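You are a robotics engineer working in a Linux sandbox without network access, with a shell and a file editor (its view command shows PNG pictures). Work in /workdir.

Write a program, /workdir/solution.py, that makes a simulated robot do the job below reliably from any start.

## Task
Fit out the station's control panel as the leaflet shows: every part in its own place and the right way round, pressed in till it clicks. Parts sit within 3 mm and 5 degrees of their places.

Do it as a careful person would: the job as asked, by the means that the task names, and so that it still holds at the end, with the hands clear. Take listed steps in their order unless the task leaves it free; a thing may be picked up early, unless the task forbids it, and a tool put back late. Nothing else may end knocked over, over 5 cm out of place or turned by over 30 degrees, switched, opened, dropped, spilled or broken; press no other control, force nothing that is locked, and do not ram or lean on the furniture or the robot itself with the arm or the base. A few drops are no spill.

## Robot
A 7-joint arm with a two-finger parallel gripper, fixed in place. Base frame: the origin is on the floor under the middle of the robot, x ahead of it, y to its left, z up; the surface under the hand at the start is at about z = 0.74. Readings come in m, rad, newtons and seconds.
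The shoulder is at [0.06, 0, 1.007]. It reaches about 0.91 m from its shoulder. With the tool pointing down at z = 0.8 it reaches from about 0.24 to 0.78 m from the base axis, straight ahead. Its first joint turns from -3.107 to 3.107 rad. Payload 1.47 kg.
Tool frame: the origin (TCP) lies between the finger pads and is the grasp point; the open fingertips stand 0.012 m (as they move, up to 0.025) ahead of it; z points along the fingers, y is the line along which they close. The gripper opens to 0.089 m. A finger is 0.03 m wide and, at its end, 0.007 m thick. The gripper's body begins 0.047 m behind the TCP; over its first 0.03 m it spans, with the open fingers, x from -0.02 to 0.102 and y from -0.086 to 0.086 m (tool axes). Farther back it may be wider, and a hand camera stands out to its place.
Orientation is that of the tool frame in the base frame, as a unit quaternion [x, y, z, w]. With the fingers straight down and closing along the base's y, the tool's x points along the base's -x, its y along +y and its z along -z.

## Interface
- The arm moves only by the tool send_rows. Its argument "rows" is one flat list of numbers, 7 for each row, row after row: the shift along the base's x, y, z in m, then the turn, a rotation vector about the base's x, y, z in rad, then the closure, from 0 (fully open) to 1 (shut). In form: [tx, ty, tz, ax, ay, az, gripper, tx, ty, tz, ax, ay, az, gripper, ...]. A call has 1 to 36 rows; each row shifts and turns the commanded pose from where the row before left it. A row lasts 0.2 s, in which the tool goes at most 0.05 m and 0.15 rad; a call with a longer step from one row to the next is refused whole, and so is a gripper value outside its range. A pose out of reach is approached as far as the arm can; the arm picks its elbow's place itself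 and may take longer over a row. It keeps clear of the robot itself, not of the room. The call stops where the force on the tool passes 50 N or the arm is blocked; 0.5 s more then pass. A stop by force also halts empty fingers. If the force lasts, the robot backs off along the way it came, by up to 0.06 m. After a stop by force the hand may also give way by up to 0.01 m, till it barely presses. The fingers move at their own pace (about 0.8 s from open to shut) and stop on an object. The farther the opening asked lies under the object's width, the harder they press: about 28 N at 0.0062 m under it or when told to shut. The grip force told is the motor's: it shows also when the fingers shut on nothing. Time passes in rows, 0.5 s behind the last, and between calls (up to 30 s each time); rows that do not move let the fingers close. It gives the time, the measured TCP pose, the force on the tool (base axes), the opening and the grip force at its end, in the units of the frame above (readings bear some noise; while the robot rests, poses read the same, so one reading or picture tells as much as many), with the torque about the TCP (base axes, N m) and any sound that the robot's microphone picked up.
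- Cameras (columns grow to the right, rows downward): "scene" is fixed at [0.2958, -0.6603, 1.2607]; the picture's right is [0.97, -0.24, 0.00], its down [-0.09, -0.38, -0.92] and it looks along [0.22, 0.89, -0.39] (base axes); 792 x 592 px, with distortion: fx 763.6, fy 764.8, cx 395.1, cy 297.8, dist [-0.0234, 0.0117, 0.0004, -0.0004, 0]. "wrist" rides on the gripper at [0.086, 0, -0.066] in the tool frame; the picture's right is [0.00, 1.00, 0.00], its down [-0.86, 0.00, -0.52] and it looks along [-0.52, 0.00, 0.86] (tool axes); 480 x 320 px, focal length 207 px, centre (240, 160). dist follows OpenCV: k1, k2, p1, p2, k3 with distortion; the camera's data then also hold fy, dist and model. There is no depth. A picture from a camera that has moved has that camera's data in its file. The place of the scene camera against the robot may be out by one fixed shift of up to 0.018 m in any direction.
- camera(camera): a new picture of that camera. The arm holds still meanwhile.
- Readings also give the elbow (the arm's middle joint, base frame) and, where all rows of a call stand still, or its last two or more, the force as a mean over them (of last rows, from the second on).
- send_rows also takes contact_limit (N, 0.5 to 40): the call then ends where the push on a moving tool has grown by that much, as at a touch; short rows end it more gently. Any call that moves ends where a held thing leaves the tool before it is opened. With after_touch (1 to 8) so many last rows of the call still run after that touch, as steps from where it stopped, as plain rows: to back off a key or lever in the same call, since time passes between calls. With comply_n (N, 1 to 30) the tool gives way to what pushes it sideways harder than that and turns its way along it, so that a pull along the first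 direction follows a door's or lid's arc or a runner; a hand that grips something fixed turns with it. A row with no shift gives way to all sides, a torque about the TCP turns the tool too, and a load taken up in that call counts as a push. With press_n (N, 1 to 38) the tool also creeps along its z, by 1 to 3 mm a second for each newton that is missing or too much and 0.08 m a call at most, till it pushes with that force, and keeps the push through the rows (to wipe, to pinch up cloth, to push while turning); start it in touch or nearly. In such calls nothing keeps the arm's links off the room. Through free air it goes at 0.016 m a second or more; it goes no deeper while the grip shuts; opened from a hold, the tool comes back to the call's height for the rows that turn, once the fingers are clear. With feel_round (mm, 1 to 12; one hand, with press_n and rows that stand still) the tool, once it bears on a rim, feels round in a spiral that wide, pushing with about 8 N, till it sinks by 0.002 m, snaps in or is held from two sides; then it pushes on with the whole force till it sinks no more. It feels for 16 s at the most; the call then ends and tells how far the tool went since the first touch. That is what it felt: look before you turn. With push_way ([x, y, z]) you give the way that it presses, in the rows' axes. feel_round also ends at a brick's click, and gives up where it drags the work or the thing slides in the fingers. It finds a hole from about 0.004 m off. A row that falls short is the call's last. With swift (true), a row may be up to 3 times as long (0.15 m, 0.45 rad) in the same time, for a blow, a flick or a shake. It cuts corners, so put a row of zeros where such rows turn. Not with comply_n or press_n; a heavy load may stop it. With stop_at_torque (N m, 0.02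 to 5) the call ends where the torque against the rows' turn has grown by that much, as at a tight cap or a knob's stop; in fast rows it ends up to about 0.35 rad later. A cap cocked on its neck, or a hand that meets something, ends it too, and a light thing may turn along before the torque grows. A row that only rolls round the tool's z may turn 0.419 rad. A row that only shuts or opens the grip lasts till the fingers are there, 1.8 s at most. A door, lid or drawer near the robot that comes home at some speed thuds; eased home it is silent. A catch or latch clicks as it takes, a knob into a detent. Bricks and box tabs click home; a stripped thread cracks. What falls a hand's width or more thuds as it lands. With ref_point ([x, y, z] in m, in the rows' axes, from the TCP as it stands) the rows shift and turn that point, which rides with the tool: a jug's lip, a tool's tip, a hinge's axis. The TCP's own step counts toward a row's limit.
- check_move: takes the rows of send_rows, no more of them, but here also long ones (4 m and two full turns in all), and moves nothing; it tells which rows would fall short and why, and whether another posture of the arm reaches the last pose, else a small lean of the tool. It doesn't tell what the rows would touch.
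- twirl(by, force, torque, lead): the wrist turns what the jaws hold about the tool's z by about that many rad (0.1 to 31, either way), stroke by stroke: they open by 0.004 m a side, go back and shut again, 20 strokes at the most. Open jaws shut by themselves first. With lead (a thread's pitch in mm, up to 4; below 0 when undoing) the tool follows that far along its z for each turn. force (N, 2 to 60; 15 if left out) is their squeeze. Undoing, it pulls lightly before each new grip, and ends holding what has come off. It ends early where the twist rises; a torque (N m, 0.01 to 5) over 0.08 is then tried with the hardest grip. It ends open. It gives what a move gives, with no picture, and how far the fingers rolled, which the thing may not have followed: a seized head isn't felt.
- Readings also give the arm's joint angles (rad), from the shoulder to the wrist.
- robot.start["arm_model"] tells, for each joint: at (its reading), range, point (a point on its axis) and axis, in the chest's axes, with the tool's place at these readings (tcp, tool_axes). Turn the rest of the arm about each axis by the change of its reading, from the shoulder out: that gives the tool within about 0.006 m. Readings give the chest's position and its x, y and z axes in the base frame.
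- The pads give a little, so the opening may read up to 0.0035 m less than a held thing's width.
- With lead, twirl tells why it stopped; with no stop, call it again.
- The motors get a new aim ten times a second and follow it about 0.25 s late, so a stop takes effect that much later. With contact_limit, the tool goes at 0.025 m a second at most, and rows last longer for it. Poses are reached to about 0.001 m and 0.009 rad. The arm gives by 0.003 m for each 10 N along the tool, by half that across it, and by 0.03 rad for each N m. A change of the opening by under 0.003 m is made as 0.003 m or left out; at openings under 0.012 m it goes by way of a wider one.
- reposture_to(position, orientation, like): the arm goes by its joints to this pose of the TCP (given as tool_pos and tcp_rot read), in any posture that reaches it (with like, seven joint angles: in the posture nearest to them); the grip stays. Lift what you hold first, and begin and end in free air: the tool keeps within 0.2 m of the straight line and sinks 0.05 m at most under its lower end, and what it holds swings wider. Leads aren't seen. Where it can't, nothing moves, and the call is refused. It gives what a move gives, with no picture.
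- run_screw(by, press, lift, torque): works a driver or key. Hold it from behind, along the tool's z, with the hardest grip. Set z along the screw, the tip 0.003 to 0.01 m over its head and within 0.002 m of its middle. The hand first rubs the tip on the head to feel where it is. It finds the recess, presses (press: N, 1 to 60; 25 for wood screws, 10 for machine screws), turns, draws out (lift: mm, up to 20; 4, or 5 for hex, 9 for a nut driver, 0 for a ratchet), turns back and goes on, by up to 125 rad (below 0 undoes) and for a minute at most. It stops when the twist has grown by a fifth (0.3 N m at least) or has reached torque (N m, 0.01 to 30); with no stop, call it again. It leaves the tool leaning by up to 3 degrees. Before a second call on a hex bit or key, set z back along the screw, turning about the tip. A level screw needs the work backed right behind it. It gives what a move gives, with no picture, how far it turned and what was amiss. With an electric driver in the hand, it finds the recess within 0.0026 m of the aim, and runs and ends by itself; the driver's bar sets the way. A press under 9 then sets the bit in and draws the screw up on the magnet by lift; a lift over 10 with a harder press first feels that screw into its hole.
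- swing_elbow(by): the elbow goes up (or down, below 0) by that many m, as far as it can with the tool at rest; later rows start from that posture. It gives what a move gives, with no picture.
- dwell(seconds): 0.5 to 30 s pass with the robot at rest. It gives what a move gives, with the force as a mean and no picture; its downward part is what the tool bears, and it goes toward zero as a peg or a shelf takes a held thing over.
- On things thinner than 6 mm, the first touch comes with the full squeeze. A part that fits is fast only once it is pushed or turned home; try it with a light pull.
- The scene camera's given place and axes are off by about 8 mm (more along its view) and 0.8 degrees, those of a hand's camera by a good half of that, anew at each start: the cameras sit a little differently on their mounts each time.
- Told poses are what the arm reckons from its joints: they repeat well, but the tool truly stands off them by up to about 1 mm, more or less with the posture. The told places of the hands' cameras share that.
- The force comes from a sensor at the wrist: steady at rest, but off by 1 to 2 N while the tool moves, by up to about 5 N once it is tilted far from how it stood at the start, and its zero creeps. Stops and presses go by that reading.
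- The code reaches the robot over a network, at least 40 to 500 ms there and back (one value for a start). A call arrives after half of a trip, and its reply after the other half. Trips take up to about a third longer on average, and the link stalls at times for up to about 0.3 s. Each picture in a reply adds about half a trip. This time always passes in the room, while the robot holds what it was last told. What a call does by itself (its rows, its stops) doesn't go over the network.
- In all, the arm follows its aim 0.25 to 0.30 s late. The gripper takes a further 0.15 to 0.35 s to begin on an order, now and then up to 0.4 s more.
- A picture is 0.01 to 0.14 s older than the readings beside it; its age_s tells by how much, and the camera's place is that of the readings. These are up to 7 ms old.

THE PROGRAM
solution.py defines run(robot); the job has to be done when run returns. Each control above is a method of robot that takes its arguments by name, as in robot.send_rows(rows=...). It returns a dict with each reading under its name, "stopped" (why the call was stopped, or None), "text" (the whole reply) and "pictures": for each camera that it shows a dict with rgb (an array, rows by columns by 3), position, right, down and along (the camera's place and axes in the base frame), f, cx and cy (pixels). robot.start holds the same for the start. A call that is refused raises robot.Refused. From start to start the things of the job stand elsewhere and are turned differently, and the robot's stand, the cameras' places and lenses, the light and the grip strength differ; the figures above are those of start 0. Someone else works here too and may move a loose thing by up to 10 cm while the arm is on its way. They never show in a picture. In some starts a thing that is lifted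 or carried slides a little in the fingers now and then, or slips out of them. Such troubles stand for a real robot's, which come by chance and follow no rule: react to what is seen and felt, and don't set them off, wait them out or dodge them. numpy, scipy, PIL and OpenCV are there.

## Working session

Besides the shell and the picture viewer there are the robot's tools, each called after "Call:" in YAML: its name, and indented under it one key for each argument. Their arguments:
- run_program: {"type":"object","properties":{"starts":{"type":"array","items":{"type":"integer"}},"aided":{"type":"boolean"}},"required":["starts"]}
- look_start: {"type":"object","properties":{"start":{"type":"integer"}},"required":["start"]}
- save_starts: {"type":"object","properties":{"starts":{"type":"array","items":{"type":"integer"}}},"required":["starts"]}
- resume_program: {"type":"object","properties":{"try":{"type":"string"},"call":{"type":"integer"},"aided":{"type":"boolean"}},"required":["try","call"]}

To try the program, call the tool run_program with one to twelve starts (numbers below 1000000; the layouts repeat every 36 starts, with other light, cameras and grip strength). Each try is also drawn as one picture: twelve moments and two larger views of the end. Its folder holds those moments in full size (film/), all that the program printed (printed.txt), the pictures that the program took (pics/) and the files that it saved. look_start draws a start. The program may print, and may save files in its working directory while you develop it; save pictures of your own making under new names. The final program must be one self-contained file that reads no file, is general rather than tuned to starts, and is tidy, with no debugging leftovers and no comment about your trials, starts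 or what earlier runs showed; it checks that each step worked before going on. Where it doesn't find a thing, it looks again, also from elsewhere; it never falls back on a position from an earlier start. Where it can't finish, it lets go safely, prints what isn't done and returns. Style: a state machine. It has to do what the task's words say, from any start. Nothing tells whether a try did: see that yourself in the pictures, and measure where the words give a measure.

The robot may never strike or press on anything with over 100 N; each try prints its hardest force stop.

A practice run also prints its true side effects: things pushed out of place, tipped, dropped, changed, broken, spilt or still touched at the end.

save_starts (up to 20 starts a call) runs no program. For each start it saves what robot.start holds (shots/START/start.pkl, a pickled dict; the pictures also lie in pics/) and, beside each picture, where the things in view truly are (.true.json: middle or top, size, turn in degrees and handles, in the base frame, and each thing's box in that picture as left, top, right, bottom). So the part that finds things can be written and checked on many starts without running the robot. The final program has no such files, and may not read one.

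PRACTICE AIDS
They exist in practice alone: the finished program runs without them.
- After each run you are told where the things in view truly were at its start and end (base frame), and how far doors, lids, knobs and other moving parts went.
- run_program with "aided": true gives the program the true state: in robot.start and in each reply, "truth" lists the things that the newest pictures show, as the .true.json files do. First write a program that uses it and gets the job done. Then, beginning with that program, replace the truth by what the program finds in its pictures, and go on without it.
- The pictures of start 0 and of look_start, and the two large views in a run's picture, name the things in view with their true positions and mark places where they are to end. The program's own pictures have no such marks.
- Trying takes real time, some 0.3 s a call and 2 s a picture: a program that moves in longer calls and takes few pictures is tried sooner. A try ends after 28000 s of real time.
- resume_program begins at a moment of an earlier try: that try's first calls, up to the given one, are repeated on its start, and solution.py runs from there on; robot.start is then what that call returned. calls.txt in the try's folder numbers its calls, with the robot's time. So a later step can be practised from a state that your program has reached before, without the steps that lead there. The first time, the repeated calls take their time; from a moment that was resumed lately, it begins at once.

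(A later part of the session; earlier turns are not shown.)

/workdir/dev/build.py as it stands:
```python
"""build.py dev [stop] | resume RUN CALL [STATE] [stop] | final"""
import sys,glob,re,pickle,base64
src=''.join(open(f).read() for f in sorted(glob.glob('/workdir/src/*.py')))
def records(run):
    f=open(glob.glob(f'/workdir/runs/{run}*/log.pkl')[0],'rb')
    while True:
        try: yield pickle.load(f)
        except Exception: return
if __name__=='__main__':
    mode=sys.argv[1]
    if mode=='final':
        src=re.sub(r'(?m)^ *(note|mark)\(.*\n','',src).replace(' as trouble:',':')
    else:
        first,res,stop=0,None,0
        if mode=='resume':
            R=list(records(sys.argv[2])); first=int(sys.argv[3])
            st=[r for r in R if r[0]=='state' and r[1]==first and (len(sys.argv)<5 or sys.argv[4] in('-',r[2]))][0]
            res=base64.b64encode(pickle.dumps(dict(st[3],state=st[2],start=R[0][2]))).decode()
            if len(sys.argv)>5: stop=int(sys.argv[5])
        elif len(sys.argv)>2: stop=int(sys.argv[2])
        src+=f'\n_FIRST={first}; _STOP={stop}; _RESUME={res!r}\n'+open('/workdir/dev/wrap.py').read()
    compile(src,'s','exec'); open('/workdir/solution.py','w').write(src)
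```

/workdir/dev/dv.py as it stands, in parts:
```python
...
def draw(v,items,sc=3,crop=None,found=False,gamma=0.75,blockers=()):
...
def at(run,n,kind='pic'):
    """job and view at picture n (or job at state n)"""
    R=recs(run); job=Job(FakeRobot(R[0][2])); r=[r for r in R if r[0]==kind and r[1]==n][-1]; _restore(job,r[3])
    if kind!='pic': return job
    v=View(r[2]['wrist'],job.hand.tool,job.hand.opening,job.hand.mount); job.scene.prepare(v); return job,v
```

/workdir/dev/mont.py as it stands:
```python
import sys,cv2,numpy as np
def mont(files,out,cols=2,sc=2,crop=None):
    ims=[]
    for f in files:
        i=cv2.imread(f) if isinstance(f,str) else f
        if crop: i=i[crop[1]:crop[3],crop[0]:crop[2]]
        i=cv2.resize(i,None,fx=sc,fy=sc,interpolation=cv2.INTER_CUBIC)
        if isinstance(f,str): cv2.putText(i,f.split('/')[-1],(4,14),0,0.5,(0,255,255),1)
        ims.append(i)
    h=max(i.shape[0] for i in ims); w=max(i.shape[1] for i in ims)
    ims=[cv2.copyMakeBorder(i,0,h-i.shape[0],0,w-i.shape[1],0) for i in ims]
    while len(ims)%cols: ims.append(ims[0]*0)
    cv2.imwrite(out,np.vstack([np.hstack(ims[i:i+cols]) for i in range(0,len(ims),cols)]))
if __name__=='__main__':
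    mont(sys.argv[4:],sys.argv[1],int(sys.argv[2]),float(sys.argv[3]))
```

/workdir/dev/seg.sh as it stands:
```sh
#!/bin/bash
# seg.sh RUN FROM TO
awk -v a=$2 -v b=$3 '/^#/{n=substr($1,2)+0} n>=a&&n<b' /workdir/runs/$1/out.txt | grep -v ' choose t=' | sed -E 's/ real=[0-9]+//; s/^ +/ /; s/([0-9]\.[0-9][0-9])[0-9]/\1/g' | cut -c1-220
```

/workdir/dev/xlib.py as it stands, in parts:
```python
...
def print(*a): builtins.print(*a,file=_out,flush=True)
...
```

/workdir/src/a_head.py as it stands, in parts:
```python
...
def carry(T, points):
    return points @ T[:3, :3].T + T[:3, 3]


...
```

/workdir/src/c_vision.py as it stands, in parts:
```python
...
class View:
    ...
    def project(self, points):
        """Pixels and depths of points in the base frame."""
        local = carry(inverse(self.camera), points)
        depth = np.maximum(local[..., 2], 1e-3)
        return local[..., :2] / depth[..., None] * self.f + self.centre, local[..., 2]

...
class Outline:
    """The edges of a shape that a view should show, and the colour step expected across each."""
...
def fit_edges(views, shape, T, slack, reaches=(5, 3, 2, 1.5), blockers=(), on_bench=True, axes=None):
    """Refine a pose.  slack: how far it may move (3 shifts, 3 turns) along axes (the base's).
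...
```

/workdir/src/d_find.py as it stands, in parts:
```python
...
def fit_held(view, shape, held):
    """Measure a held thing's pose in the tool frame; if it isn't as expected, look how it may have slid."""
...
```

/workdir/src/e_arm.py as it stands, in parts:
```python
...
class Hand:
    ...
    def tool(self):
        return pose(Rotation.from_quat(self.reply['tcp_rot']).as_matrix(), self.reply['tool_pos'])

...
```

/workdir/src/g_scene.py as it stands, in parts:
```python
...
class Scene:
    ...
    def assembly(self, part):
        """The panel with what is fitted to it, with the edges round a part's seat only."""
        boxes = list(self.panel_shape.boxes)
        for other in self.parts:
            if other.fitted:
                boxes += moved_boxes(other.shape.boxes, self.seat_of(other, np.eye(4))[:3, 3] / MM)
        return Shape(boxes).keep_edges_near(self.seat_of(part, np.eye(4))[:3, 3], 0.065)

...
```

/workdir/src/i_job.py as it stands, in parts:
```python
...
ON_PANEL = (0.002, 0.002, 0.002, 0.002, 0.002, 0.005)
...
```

View /workdir/v/a.png

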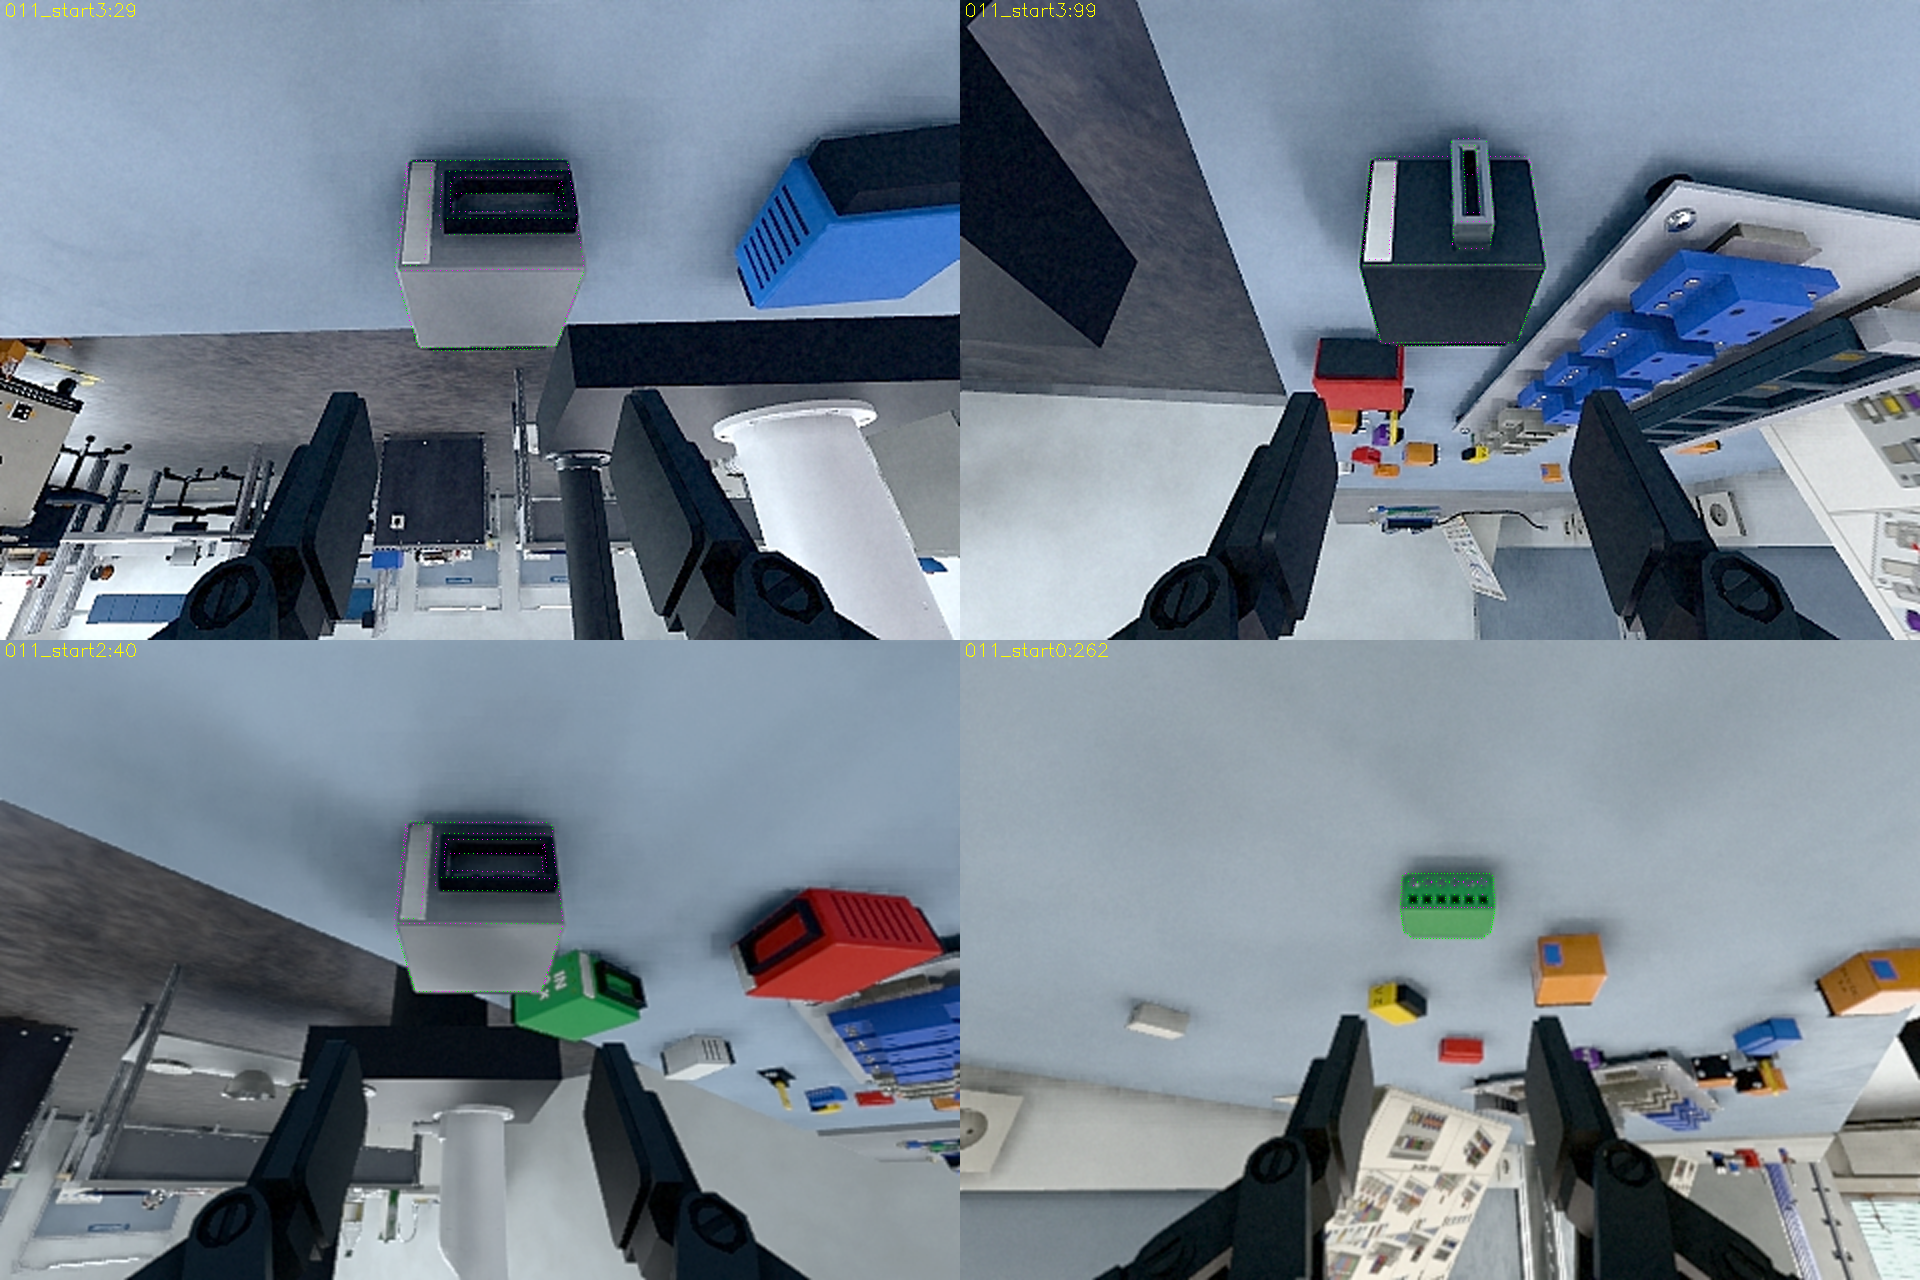

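```bash
cd /workdir && python - <<'E'
import sys; sys.path.insert(0,'dev')
from build import records
import numpy as np, json, pickle
for run,ns in (('011_start3',(342,345)),('011_start1',(100,154))):
    for r in records(run):
        if r[0]=='call' and r[1] in ns:
            t=r[4]['text'].split('\n'); print(run,r[1],len(r[3]['rows'])//7,[l for l in t if not l.startswith(('clock','tcp','chest','wrist_t','gr','elbow','joints'))])
E
dev/seg.sh 011_start2 308 345; for s in 0 1 2; do grep -E "^    (eased|move.*plug)" runs/011_start$s/out.txt | awk '/move/{n=$2 substr($6,1,3)} /eased/{printf "%s %s %s %s %s; ", n,$2,$3,$4,$7}' | sed -E 's/([0-9]\.[0-9])[0-9]*/\1/g'; echo; done
```

```text
011_start3 342 12 ['tool_pos: [0.6159, 0.2912, 0.82]', 'wrist_force: [-0.9, 0.3, -0.7]', 'joint angles: [0.67, 1.264, 0.353, 0.731, -1.154, 1.866, 2.276]', "stopped in row 7: the force on the tool changed by as much as was asked; the commanded pose now lies on the row's line, as far along as the tool got"]
011_start3 345 4 ['tool_pos: [0.6607, 0.3122, 0.8472]', 'wrist_force: [-3.8, -1.8, 16.1]', 'joint angles: [0.663, 1.169, 0.302, 0.852, -1.243, 1.665, 2.136]']
011_start1 100 12 ['tool_pos: [0.2376, 0.6415, 0.7922]', 'wrist_force: [0.5, 0.2, 0.9]', 'joint angles: [1.588, 1.227, 0.031, 0.852, -0.974, 1.543, 2.15]', 'stops so far: 1', "stopped in row 12: the force on the tool changed by as much as was asked; the commanded pose now lies on the row's line, as far along as the tool got"]
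011_start1 154 14 ['tool_pos: [0.2283, 0.7811, 0.7645]', 'wrist_force: [0.4, -0.4, 1.1]', 'joint angles: [1.218, 1.391, 0.463, 0.555, -0.485, 0.911, 0.017]', 'stops so far: 1']
#309 align t=774
 travel 3 [0.00 0.00] [0.85 0.55 0.01 1.52 -0 1.08 1.65]
 grip [-0.18 1.42 1.21] [0.83 -0.15 0.87] 0.90
 seat [0.06 -1.05 -0.11] 0.77 off [-1.61 0.27 22.02] [0.70 -0.02 -0.86]
 grip [4.33 -0.67 -1.59] [-0.52 9.90 -0.35] 0.69
#314 put_away t=782
#314 set_down t=782
 travel 3 [0 0.00] [1.05 0.96 0.24 0.99 -0.03 1.28 1.2]
 grip [-5.35 -0.60 0.98] [-0.49 -10.28 -0.27] 0.93
 placed [-0.16 -0.02 -0.54] False [0 -0.2 1.5]
#320 inspect t=796
 move terminal block of the input module [0 0 1] plug 2.42
 travel 1 [0.00 0.00] [1.13 0.84 0.16 1.18 -0.14 1.12 1.3]
 ways [3.37 3.43 3.44 2.9]
 ways [2.97 3.44 3.43 3.31]
 ways [0.77 1.19 1.19 0.6]
 ways [0.84 1.2 1.21 0.7]
 refit terminal block of the input module [0.02 3.14] [-0 -0 -1] 2.79 0.72
#322 inspect t=797
 move terminal block of the input module [-0 -0 -1] [-0 -0 -1] 2.20
 travel 1 [0 0.00] [0.97 0.9 0.43 1.18 -0.37 1.13 -0.15]
 ways [3.43 2.38 3.12 3.41]
 refit terminal block of the input module [0.00 0.00] [-0 -0 -1] 2.69 0.73
#324 take t=802
 down [-0.87 -0.07 0.04] 0.007091
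 width 0.019 0.01 24.20
#327 set_down t=809
 travel 3 [0.00 0.00] [1.19 0.87 0.06 1.17 -0.05 1.11 1.78]
 grip [-10.43 0.13 11.57] [0.15 -5.19 -0.80] 0.67
 placed [-0.51 -1.17 -3.46] False [0 0 -0.2]
#333 inspect t=824
 move terminal block of the input module [-0 -0 -1] [-0 -0 -1] 2.20
 travel 1 [0.00 0.00] [1.2 0.86 0.06 1.2 -0.05 1.09 1.79]
 ways [3.29 2.04 3.16 3.26]
 refit terminal block of the input module [0.01 0.17] [-0 -0 -1] 2.54 0.76
#335 inspect t=826
 move terminal block of the input module [-0 -0 -1] [-0 -0 -1] 2.20
 travel 1 [0.00 0.00] [0.82 0.93 0.63 1.21 -0.54 1.16 -1.33]
 ways [3.14 2.23 3.07 3.11]
 refit terminal block of the input module [0.00 0.04] [-0 -0 -1] 2.39 0.76
#337 take t=834
 down [0.41 -0.42 -0.66] 0.00672
 width 0.019 0.01 23.90
#340 set_down t=841
 travel 1 [0.00 0.00] [0.97 0.9 0.44 1.18 -0.38 1.13 -0.16]
 grip [-1.18 -0.20 -0.15] [-0.03 3.32 -0.11] 0.56
 placed [-0.11 0.12 0.88] True [0 0.1 0.3]
power1] [-0.8 0.5 -0.7] -0.1]; processor1] [-1.2 0.1 -1.1] 0.0]; input1] [-0.6 0.0 -0.3] -0.0]; output1] [-0.3 0.4 0.1] 0.1]; analogue1] [0.2 0.1 0.4] 0.1]; end1] [-0.4 0.0 0.0] -0.0]; terminalpow [-0.0 -0.3 -0.3] -0.0]; terminalout [-0.3 -0.3 0.9] -0.1]; terminalana [-0.8 -0.1 -0.9] 0.0]; memory1] [0.1 -0.1 0.4] 0.4]; relay1] [-0.9 -0.2 -0.6] 0.6]; relay1] [0.4 -0.2 6.9] -4.3]; relay1] [-0.4 -0.1 7.5] -2.3]; relay1] [0.0 -0.3 6.6] -0.6]; relay1] [-1.0 0.1 0.1] 0.2]; relay1] [-1.2 -0.0 -0.3] 0.5]; relay1] [-1.5 -0.0 7.3] 2.4]; relay1] [-0.5 -0.4 6.8] -1.0]; relay1] [0.2 0.7 -0.3] -0.0]; purple0 [-1.3 -0.3 -1.5] 0.2]; yellow0 [-0.6 -0.2 -0.7] 0.0]; white0 [-0.1 0.0 0.2] -0.2]; 
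power1] [-0.1 0.3 -0.2] -0.0]; processor1] [-0.8 0.2 -1.1] 0.0]; input1] [-0.7 0.1 -0.6] 0.0]; output1] [-0.7 0.2 -0.7] 0.0]; analogue1] [-0.4 0.0 -0.5] 0.0]; end1] [-0.7 0.2 -0.7] -0.0]; terminalpow [-1.4 0.2 -1.2] 0.1]; terminalinp [-0.7 0.1 0.1] 0.0]; terminalout [-0.5 0.0 -0.6] -0.0]; terminalana [-0.8 0.1 -0.0] 0.0]; memory1] [0.1 0.7 1.3] -0.0]; relay1] [0.5 -0.4 7.0] -2.2]; relay1] [-0.8 -0.6 6.6] -1.0]; relay1] [-1.4 0.6 -0.5] 1.1]; relay1] [-1.6 0.6 -0.4] 0.7]; relay1] [-0.7 -0.5 6.8] -0.7]; relay1] [-0.9 -0.1 -0.8] 0.5]; relay1] [0.4 1.1 0.0] -0.2]; purple0 [-4.4 0.0 0.2] -0.1]; purple0 [-1.1 -1.3 3.1] -0.0]; purple0 [-0.7 0.0 -1.0] -0.0]; yellow0 [-1.1 -0.0 -1.0] 0.1]; white0 [-1.5 0.1 -1.5] -0.0]; 
processor1] [-0.7 0.0 -0.9] -0.0]; input1] [-0.5 0.1 -0.3] 0.1]; output1] [-0.8 0.3 -1.0] -0.1]; analogue1] [-0.8 -0.1 -0.3] 0.0]; end1] [-0.7 -0.0 0.0] -0.1]; terminalout [-0.5 0.0 1.0] 0.2]; terminalana [-0.9 0.2 -0.6] -0.0]; memory1] [0.2 0.7 0.7] -0.3]; relay1] [-1.1 0.4 0.6] -0.1]; relay1] [-1.6 0.2 -1.2] 0.0]; relay1] [-1.2 0.4 -0.8] 0.0]; relay1] [-1.1 0.5 0.0] 1.0]; purple0 [-1.6 0.1 -2.3] 0.1]; yellow0 [-0.7 0.3 -0.6] -0.0]; white0 [-1.2 0.0 -0.8] 0.0]; 
```

```bash
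cd /workdir && dev/seg.sh 011_start0 478 500; dev/seg.sh 011_start1 608 628; cat > dev/pic2.py <<'E'
from dv import *
ims=[]
for a in sys.argv[1:]:
    run,n=a.split(':'); job,v=at(run,int(n)); p=job.move.part; sc=job.scene
    held,sh=fit_held(v,p.shape,job.held); T=v.tool@held
    asm=sc.assembly(p); P,s2=fit_edges([v],asm,sc.panel,ON_PANEL,(3,2,1.5),[(p.shape,T)])
    c=v.project(carry(T,p.shape.middle*[1,1,0.3]))[0]*6
    for items in ([],[(p.shape,T)]):
        im=draw(v,items,6)
        if items:
            o=Outline(v,asm,P,[(p.shape,T)])
            for q in v.project(carry(P,o.points))[0]: cv2.circle(im,tuple(int(round(x)) for x in (q+.5)*6-.5),1,(0,255,255),-1)
        im=cv2.getRectSubPix(im,(900,720),(float(round(c[0]))+.5,float(round(c[1]))+.5)); cv2.putText(im,a,(4,16),0,0.6,(0,255,255),1); ims.append(im)
mont(ims,'v/a.png',2,1)
E
grep -n camera runs/011_start0/calls.txt | awk '$1+0>484 && $1+0<500' | head
```

```text
#483 inspect t=1127
 move relay 2 [0 0 1] plug 3.56
 travel 3 [0.00 0.00] [0.74 0.94 -1.09 1.54 0.87 1.21 1.07]
 ways [3.14 1.27 1.28 2.74]
 refit relay 2 [0.00 0.02] [0 0 1] 2.25 0.90
#485 take t=1133
 down [-0.58 0.28 -0.32] 0.00715
 width 0.02 0.02 27.60
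#488 align t=1140
 travel 3 [0 0.00] [2.08 0.57 -1.31 2.22 0.73 0.91 1.1]
 grip [-0.19 -0.22 0.87] [-0.34 -1.67 -0.79] 0.94
 seat [0.15 -0.40 -0.39] 0.81 off [-0.53 0.56 18.79] [-0.57 1.82 0.69]
 grip [-0.63 0.05 0.32] [-0.14 0.25 -0.38] 0.91
 seat [-0.08 -0.29 -0.30] 0.77 off [-0.62 0.73 10.18] [-0.19 -0.04 0.54]
#492 plug t=1146
 touch [-1.61 -0.41 7.68] False
 press 10 [-1.39 0.17 6.58] [-0.17 0.20 0.29] [-4.4 -0.6 8.5] False
 feel [0.37 0.04 6.68] [-1.8 -2.7 8.8] False
 eased [0.42 -0.26 6.98] [0.16 -0.16 -4.37] [2.4 -0.7 1.9]
#496 try_pull t=1168
 pull False None
#498 align t=1171
 travel 1 [0.00 0.02] [2.11 0.55 -1.32 2.24 0.69 0.86 1.18]
 grip [-0.15 -0.22 0.29] [-0.08 0.31 -0.12] 0.95
 seat [0.07 -0.04 -0.22] 0.82 off [-0.42 -0.66 18.10] [-0.12 -0.41 -1.32]
 grip [-0.01 0.01 0.03] [0.04 0.05 0.11] 0.92
 seat [0.12 -0.06 -0.44] 0.79 off [0.26 0.22 9.38] [0.08 -0.52 -0.99]
#609 align t=1354
 travel 3 [0.00 0.00] [1.18 0.34 -0.44 2.07 0.2 0.78 1.4]
 grip [-1.71 0.17 5.78] [-0.14 5.38 0.38] 0.85
 seat [-0.42 -0.23 -0.18] 0.74 off [-1.93 0.70 13.85] [-0.09 -5.21 -0.54]
 grip [-0.81 -0.15 -0.64] [0.05 -2.79 -0.31] 0.89
 seat [-0.33 -0.06 0.01] 0.74 off [-0.42 0.16 10.77] [0.18 2.69 0.23]
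 grip [0.23 -0.28 0.00] [0.15 -0.16 -0.26] 0.91
 seat [-0.17 -0.05 0.39] 0.73 off [0.29 0.28 10.39] [0.00 0.18 -0.00]
#615 plug t=1360
 touch [-0.32 -0.09 3.79] False
 press 10 [-0.24 0.40 3.79] [0.00 0.18 -0.11] [-2.3 -3 9.4] False
 press 18 [-0.21 0.56 3.79] [0.10 0.23 -0.11] [-3.7 -4 17.6] False
 press 27 [-1.52 1.16 2.30] [0.83 0.28 -0.13] [-3.1 -2 23.8] False
 press 36 [-4.41 1.43 -0.28] [1.25 0.45 -0.03] [-4.3 -1.7 33.1] False
 eased [-4.40 0.01 0.20] [1.49 0.18 -0.14] [0.6 1.1 5.5]
#621 try_pull t=1370
 pull True None
#623 align t=1373
 travel 1 [0.00 0.00] [1.13 0.32 -0.42 2.06 0.24 0.8 1.35]
 grip [2.08 0.01 -2.10] [-0.17 7.62 0.85] 0.78
#626 put_away t=1375
#626 set_down t=1375
 travel 1 [0.00 0.00] [0.7 0.54 -0.41 1.72 0.43 1.04 0.86]
 grip [1.54 0.16 -1.38] [-0.10 3.36 0.49] 0.91
 placed [-0.39 -0.49 -2.14] False [-0.4 -0.5 0.2]
485:485 1133.3 s camera
490:490 1144.8 s camera
492:492 1146.4 s camera
```

```bash
cd /workdir && ls && wc -l src/* dev/*.py && cat src/a_head.py src/b_shapes.py
```

```text
dev
pics
runs
shots
solution.py
src
start0
tools_a.py
v
    70 src/a_head.py
   201 src/b_shapes.py
   262 src/c_vision.py
   164 src/d_find.py
   159 src/e_arm.py
    83 src/f_room.py
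   224 src/g_scene.py
   186 src/h_plan.py
   349 src/i_job.py
    22 dev/build.py
    71 dev/dv.py
    19 dev/e1.py
    19 dev/e2.py
    14 dev/e3.py
    21 dev/e4.py
    26 dev/e5.py
    34 dev/e6.py
     9 dev/geo.py
    36 dev/kin.py
    15 dev/mont.py
     7 dev/pic.py
    14 dev/pic2.py
    19 dev/sum.py
    12 dev/t1.py
    32 dev/t10.py
    13 dev/t11.py
     9 dev/t12.py
    13 dev/t13.py
    52 dev/t2.py
    10 dev/t3.py
    14 dev/t4.py
    14 dev/t5.py
    48 dev/t6.py
    23 dev/t7.py
    28 dev/t8.py
    27 dev/t9.py
    45 dev/wrap.py
    42 dev/xlib.py
  2406 total
"""Fit out the control panel as its leaflet shows.

A state machine finds the panel and the loose parts with the wrist camera, by fitting box
models to its pictures.  Part by part, in the leaflet's order, it stands the part up on a
free spot of the bench, takes it from above, measures how it sits in the fingers, plugs it
in and presses it home.  Lengths are in metres, except in the shapes, which are in mm.
"""
import itertools
from collections import namedtuple

import cv2
import numpy as np
from scipy import ndimage
from scipy.spatial.transform import Rotation

MM = 0.001
BENCH_Z = 0.74
EX, EY, UP = np.eye(3)


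# ---------------------------------------------------------------- poses

def unit(v):
    return v / (np.linalg.norm(v, axis=-1, keepdims=True) + 1e-12)


def turn(rotvec):
    return cv2.Rodrigues(np.asarray(rotvec, float))[0]


def turn_of(R):
    return Rotation.from_matrix(R).as_rotvec()


def pose(R=None, p=(0, 0, 0)):
    T = np.eye(4)
    if R is not None:
        T[:3, :3] = R
    T[:3, 3] = p
    return T


def inverse(T):
    return pose(T[:3, :3].T, -T[:3, :3].T @ T[:3, 3])


def carry(T, points):
    return points @ T[:3, :3].T + T[:3, 3]


def shifted(T, by):
    """One pose or several, moved along the base's axes."""
    out = T.copy()
    out[..., :3, 3] += by
    return out


def heading(v):
    return float(np.arctan2(v[1], v[0]))


def wrap(angle):
    return (angle + np.pi) % (2 * np.pi) - np.pi


def gap_between(A, B):
    """Distance and angle between two poses."""
    cos = (np.sum(A[:3, :3] * B[:3, :3]) - 1) / 2
    return np.linalg.norm(A[:3, 3] - B[:3, 3]), np.arccos(np.clip(cos, -1, 1))


# ---------------------------------------------------------------- shapes

COLOURS = {
    'bench': (122, 140, 155), 'floor': (32, 31, 36), 'black': (14, 17, 22), 'coal': (32, 35, 39),
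    'grey': (128, 131, 132), 'white': (200, 203, 196), 'green': (25, 135, 58), 'red': (180, 28, 22),
    'blue': (20, 88, 175), 'orange': (205, 120, 20), 'amber': (205, 108, 18), 'purple': (95, 45, 142),
    'yellow': (200, 172, 10), 'steel': (170, 174, 177), 'plate': (170, 173, 175), 'duct': (160, 162, 164),
    'rail': (150, 145, 130), 'rack': (44, 54, 62), 'gold': (205, 168, 62), 'socket': (30, 68, 155),
    'beige': (135, 135, 122), 'paper': (190, 190, 178),
}
COLOUR_NAMES = list(COLOURS)
PALETTE = np.array(list(COLOURS.values()), np.float32)
FILM = 0.06
LEAFLET_LEAN = np.radians(30)
BAYS = ((-83, 42), (-39, 42), (-2, 28), (28, 28), (58, 28), (86, 24))
RELAY_X, FUSE_X = (-122, -80, -38, 4), (56, 90, 124)
RELAY_PINS = ((-7.6, -9.8), (7.6, -9.8), (-5, 9.8), (5, 9.8))
RACK_Y, RAIL_Y, CROWN_Y = 38, -60, 5
BAY_FLOOR, RELAY_TOP, FUSE_FLOOR, CARD_FLOOR = 25.5, 37.5, 28.5, 4


def box(x, y, z, colour, bevel=0.0):
    """One box from three ranges; a single number is a width about zero."""
    ranges = [sorted(r) if np.ndim(r) else (-r / 2, r / 2) for r in (x, y, z)]
    return [(*np.transpose(ranges), colour, bevel)]


def about(middle, width):
    return middle - width / 2, middle + width / 2


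def walls(x, y, outer, inner, z, colour):
    """The four walls of a pocket centred on x, y."""
    out = []
    for s in (-1, 1):
        out += box((x + s * inner[0] / 2, x + s * outer[0] / 2), about(y, outer[1]), z, colour)
        out += box(about(x, inner[0]), (y + s * inner[1] / 2, y + s * outer[1] / 2), z, colour)
    return out


def grown(boxes, by):
    return [(lo - by, hi + by, *rest) for lo, hi, *rest in boxes]


def moved_boxes(boxes, by):
    return [(lo + by, hi + by, *rest) for lo, hi, *rest in boxes]


class Shape:
    """A rigid thing made of coloured boxes, with points spread along its edges."""

    def __init__(self, boxes, spacing=1.5):
        self.boxes = boxes
        self.lo = np.array([b[0] for b in boxes]) * MM
        self.hi = np.array([b[1] for b in boxes]) * MM
        self.colour = np.array([COLOUR_NAMES.index(b[2]) for b in boxes])
        self.bounds = np.array([self.lo.min(0), self.hi.max(0)])
        self.middle = self.bounds.mean(0)
        self.size = self.bounds[1] - self.bounds[0]
        self.bulky = np.flatnonzero((self.hi - self.lo).min(1) > 0.9 * MM)
        self.corners = np.where(np.indices((2, 2, 2)).reshape(3, 8).T, self.hi[:, None], self.lo[:, None])
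        points, axes, owners, sides = [], [], [], []
        for i, (lo, hi) in enumerate(zip(self.lo, self.hi)):
            size, inset = hi - lo, boxes[i][3] * MM
            for axis, s1, s2 in itertools.product(range(3), (-1, 1), (-1, 1)):
                side = np.roll([0, s1, s2], axis)
                if size[axis] < 1.5 * MM or np.any((size < 0.2 * MM) & (side < 0)):
                    continue
                n = max(1, int(size[axis] / (spacing * MM)) - 1)
                along = (np.arange(n) - (n - 1) / 2) * spacing * MM
                points.append((lo + hi) / 2 + side * (size / 2 - inset) + np.outer(along, np.eye(3)[axis]))
                axes += [axis] * n
                owners += [i] * n
                sides += [side] * n
        self.edge_point = np.vstack(points)
        self.edge_axis, self.edge_owner, self.edge_side = np.array(axes), np.array(owners), np.array(sides)

    def keep_edges_near(self, point, radius):
        near = np.linalg.norm(self.edge_point - point, axis=1) < radius
        self.edge_point, self.edge_axis = self.edge_point[near], self.edge_axis[near]
        self.edge_owner, self.edge_side = self.edge_owner[near], self.edge_side[near]
        return self

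    def cast(self, origin, rays):
        """For each ray: where along it the shape is first met (inf for never), which box, which axis."""
        step = (1 / np.where(np.abs(rays) < 1e-9, 1e-9, rays)).astype(np.float32)
        lo, hi = (self.lo - origin).astype(np.float32), (self.hi - origin).astype(np.float32)
        enter, leave = 0, np.inf
        for k in range(3):
            a, b = np.outer(step[:, k], lo[:, k]), np.outer(step[:, k], hi[:, k])
            enter, leave = np.maximum(enter, np.minimum(a, b)), np.minimum(leave, np.maximum(a, b))
        enter[enter >= leave] = np.inf
        first = enter.argmin(1)
        axis = np.minimum(lo[first] * step, hi[first] * step).argmax(1)
        return enter[np.arange(len(rays)), first], first, axis

    def seen_from(self, eye, n):
        """Surface points spread evenly over the outline, their colours, and the outline's area."""
        ahead = unit(self.middle - eye)
        side = unit(np.cross(ahead, (0.38, 0.53, 0.76)))
        frame = np.array([side, np.cross(ahead, side)])
        spans = 1.1 * np.abs(frame) @ self.size
        grid = (np.indices((n, n)).reshape(2, -1).T + 0.5) / n - 0.5
        rays = self.middle - eye + (grid * spans) @ frame
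        reach, which, _ = self.cast(eye, rays)
        hit = np.isfinite(reach)
        return eye + rays[hit] * reach[hit, None], self.colour[which[hit]], spans.prod() * hit.mean()


def module_shape(width, top, colour, crown):
    out = box(width, 50, (8, top), colour, 0.25) + box(width - 6, 44, (0, 8), 'black')
    out += box(width - 3.4, (-24, -17), (top, top + FILM), 'black' if colour == 'white' else 'white')
    for z in np.arange(16, top - 7, 5):
        out += box(width - 8, (25, 25 + FILM), about(z, 1.6), 'black')
    if crown == 'socket':
        out += walls(0, CROWN_Y, (17.8, 35.8), (12.6, 30.6), (top, top + 6), 'black')
    elif crown == 'slot':
        out += walls(0, CROWN_Y, (31, 10), (25, 3.6), (top, top + 10.5), 'steel')
    return Shape(out)


def terminal_shape(colour):
    out = box(16, 34, (6, 24), colour, 0.2) + box(12, 30, (0, 6), colour)
    for y in np.arange(-12.5, 13, 5):
        out += box(about(4, 3.8), about(y, 3.4), (24, 24 + FILM), 'black')
        out += box(about(-3.5, 3.3), about(y, 3.3), (24, 24.3), 'steel')
    return Shape(out, 1.2)


def relay_shape():
    out = box(22, 28, (11, 43.3), 'orange', 0.4) + box(22, 28, (7, 11), 'black', 0.2)
    out += box(10, (-12, -5), (43.3, 44), 'blue')
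    for x, y in RELAY_PINS:
        out += box(about(x, 2), about(y, 2), (0, 7), 'steel')
    return Shape(out, 1.2)


def fuse_shape(colour):
    return Shape(box(15, 30, (7, 25), colour, 0.25) + box(11, 26, (0, 7), 'black'), 1.2)


def card_shape():
    return Shape(box(24, 3, (0, 32), 'yellow'), 1.2)


def holder_shape(with_card):
    out = box(54, 20, (0, CARD_FLOOR), 'black') + walls(0, 0, (31, 10), (25, 3.6), (CARD_FLOOR, 12), 'black')
    return Shape(out + (box(24, 3, (CARD_FLOOR, CARD_FLOOR + 32), 'yellow') if with_card else []))


def leaflet_shape(thickness, height):
    """The sheet, with z up its slope and y into its back."""
    return Shape(box(420, (0, thickness), (0, height), 'paper'), 5)


def panel_shape():
    out = box(310, (-104.3, 105.7), (9, 12), 'plate') + box((-134, 130), (84, 104), (12, 30), 'duct')
    out += box(290, about(RACK_Y, 35), (12, 19.5), 'rail') + box(290, about(RAIL_Y, 35), (12, 19.5), 'rail')
    left, right, top = -105, 99, BAY_FLOOR + 8
    out += box((-107, 101), about(RACK_Y, 56), (19.5, BAY_FLOOR), 'rack')
    for s in (-1, 1):
        out += box((left, right), (RACK_Y + s * 22.3, RACK_Y + s * 26), (BAY_FLOOR, top), 'rack')
    ends = [left] + [x + s * (w - 5.4) / 2 for x, w in BAYS for s in (-1, 1)] + [right]
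    for a, b in zip(ends[::2], ends[1::2]):
        out += box((a, b), about(RACK_Y, 44.6), (BAY_FLOOR, top), 'rack')
    for x, _ in BAYS:
        out += box(about(x, 6.3), about(RACK_Y, 28.5), (BAY_FLOOR, BAY_FLOOR + FILM), 'gold')
    for x in (-112.8, 106.8):
        out += box(about(x, 10.2), about(RACK_Y, 44), (19.5, 35.5), 'duct')
    for x in RELAY_X:
        out += box(about(x, 28.5), about(RAIL_Y, 61.5), (12, 27.5), 'socket')
        out += box(about(x, 28.5), about(RAIL_Y, 29), (27.5, RELAY_TOP), 'socket')
        for u, v in RELAY_PINS:
            out += box(about(x + u, 3.7), about(RAIL_Y + v, 3.7), (RELAY_TOP, RELAY_TOP + FILM), 'black')
    for x in FUSE_X:
        out += box(about(x, 19), about(RAIL_Y, 58), (12, FUSE_FLOOR), 'beige')
        out += walls(x, RAIL_Y, (17.8, 32.8), (11.6, 26.6), (FUSE_FLOOR, FUSE_FLOOR + 7), 'beige')
    return Shape(out, 2.0)


def fingertip_reach(opening):
    """How far the fingertips stand ahead of the TCP at this opening."""
    return np.sqrt(0.055 ** 2 - (opening / 2 - 0.009) ** 2) - 0.030


def finger_boxes(opening):
    w, tip = opening / MM / 2, fingertip_reach(opening) / MM
    out = []
    for s in (-1, 1):
        for x, y, z in ((31, (0, 7.5), (38, 0)), (18, (7, 13), (42, 8)), (30, (0, 20), (56, 38)),
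                        (30, (0, 34), (72, 52)), (30, (0, 51), (92, 66))):
            out += box(x, (s * (w + y[0]), s * (w + y[1])), (tip - z[0], tip - z[1]), 'black')
    return out


def body_boxes():
    """The gripper's housing, the camera on its stalk, and the flange."""
    return (box(48, 104, (-60, -47), 'white') + box(62, 104, (-85, -60), 'white')
            + box(76, 104, (-195, -85), 'white') + box((-57, -32), 34, (-124, -84), 'black')
            + box((74, 113), 26, (-104, -68), 'black') + box((36, 90), 14, (-132, -88), 'black'))
```

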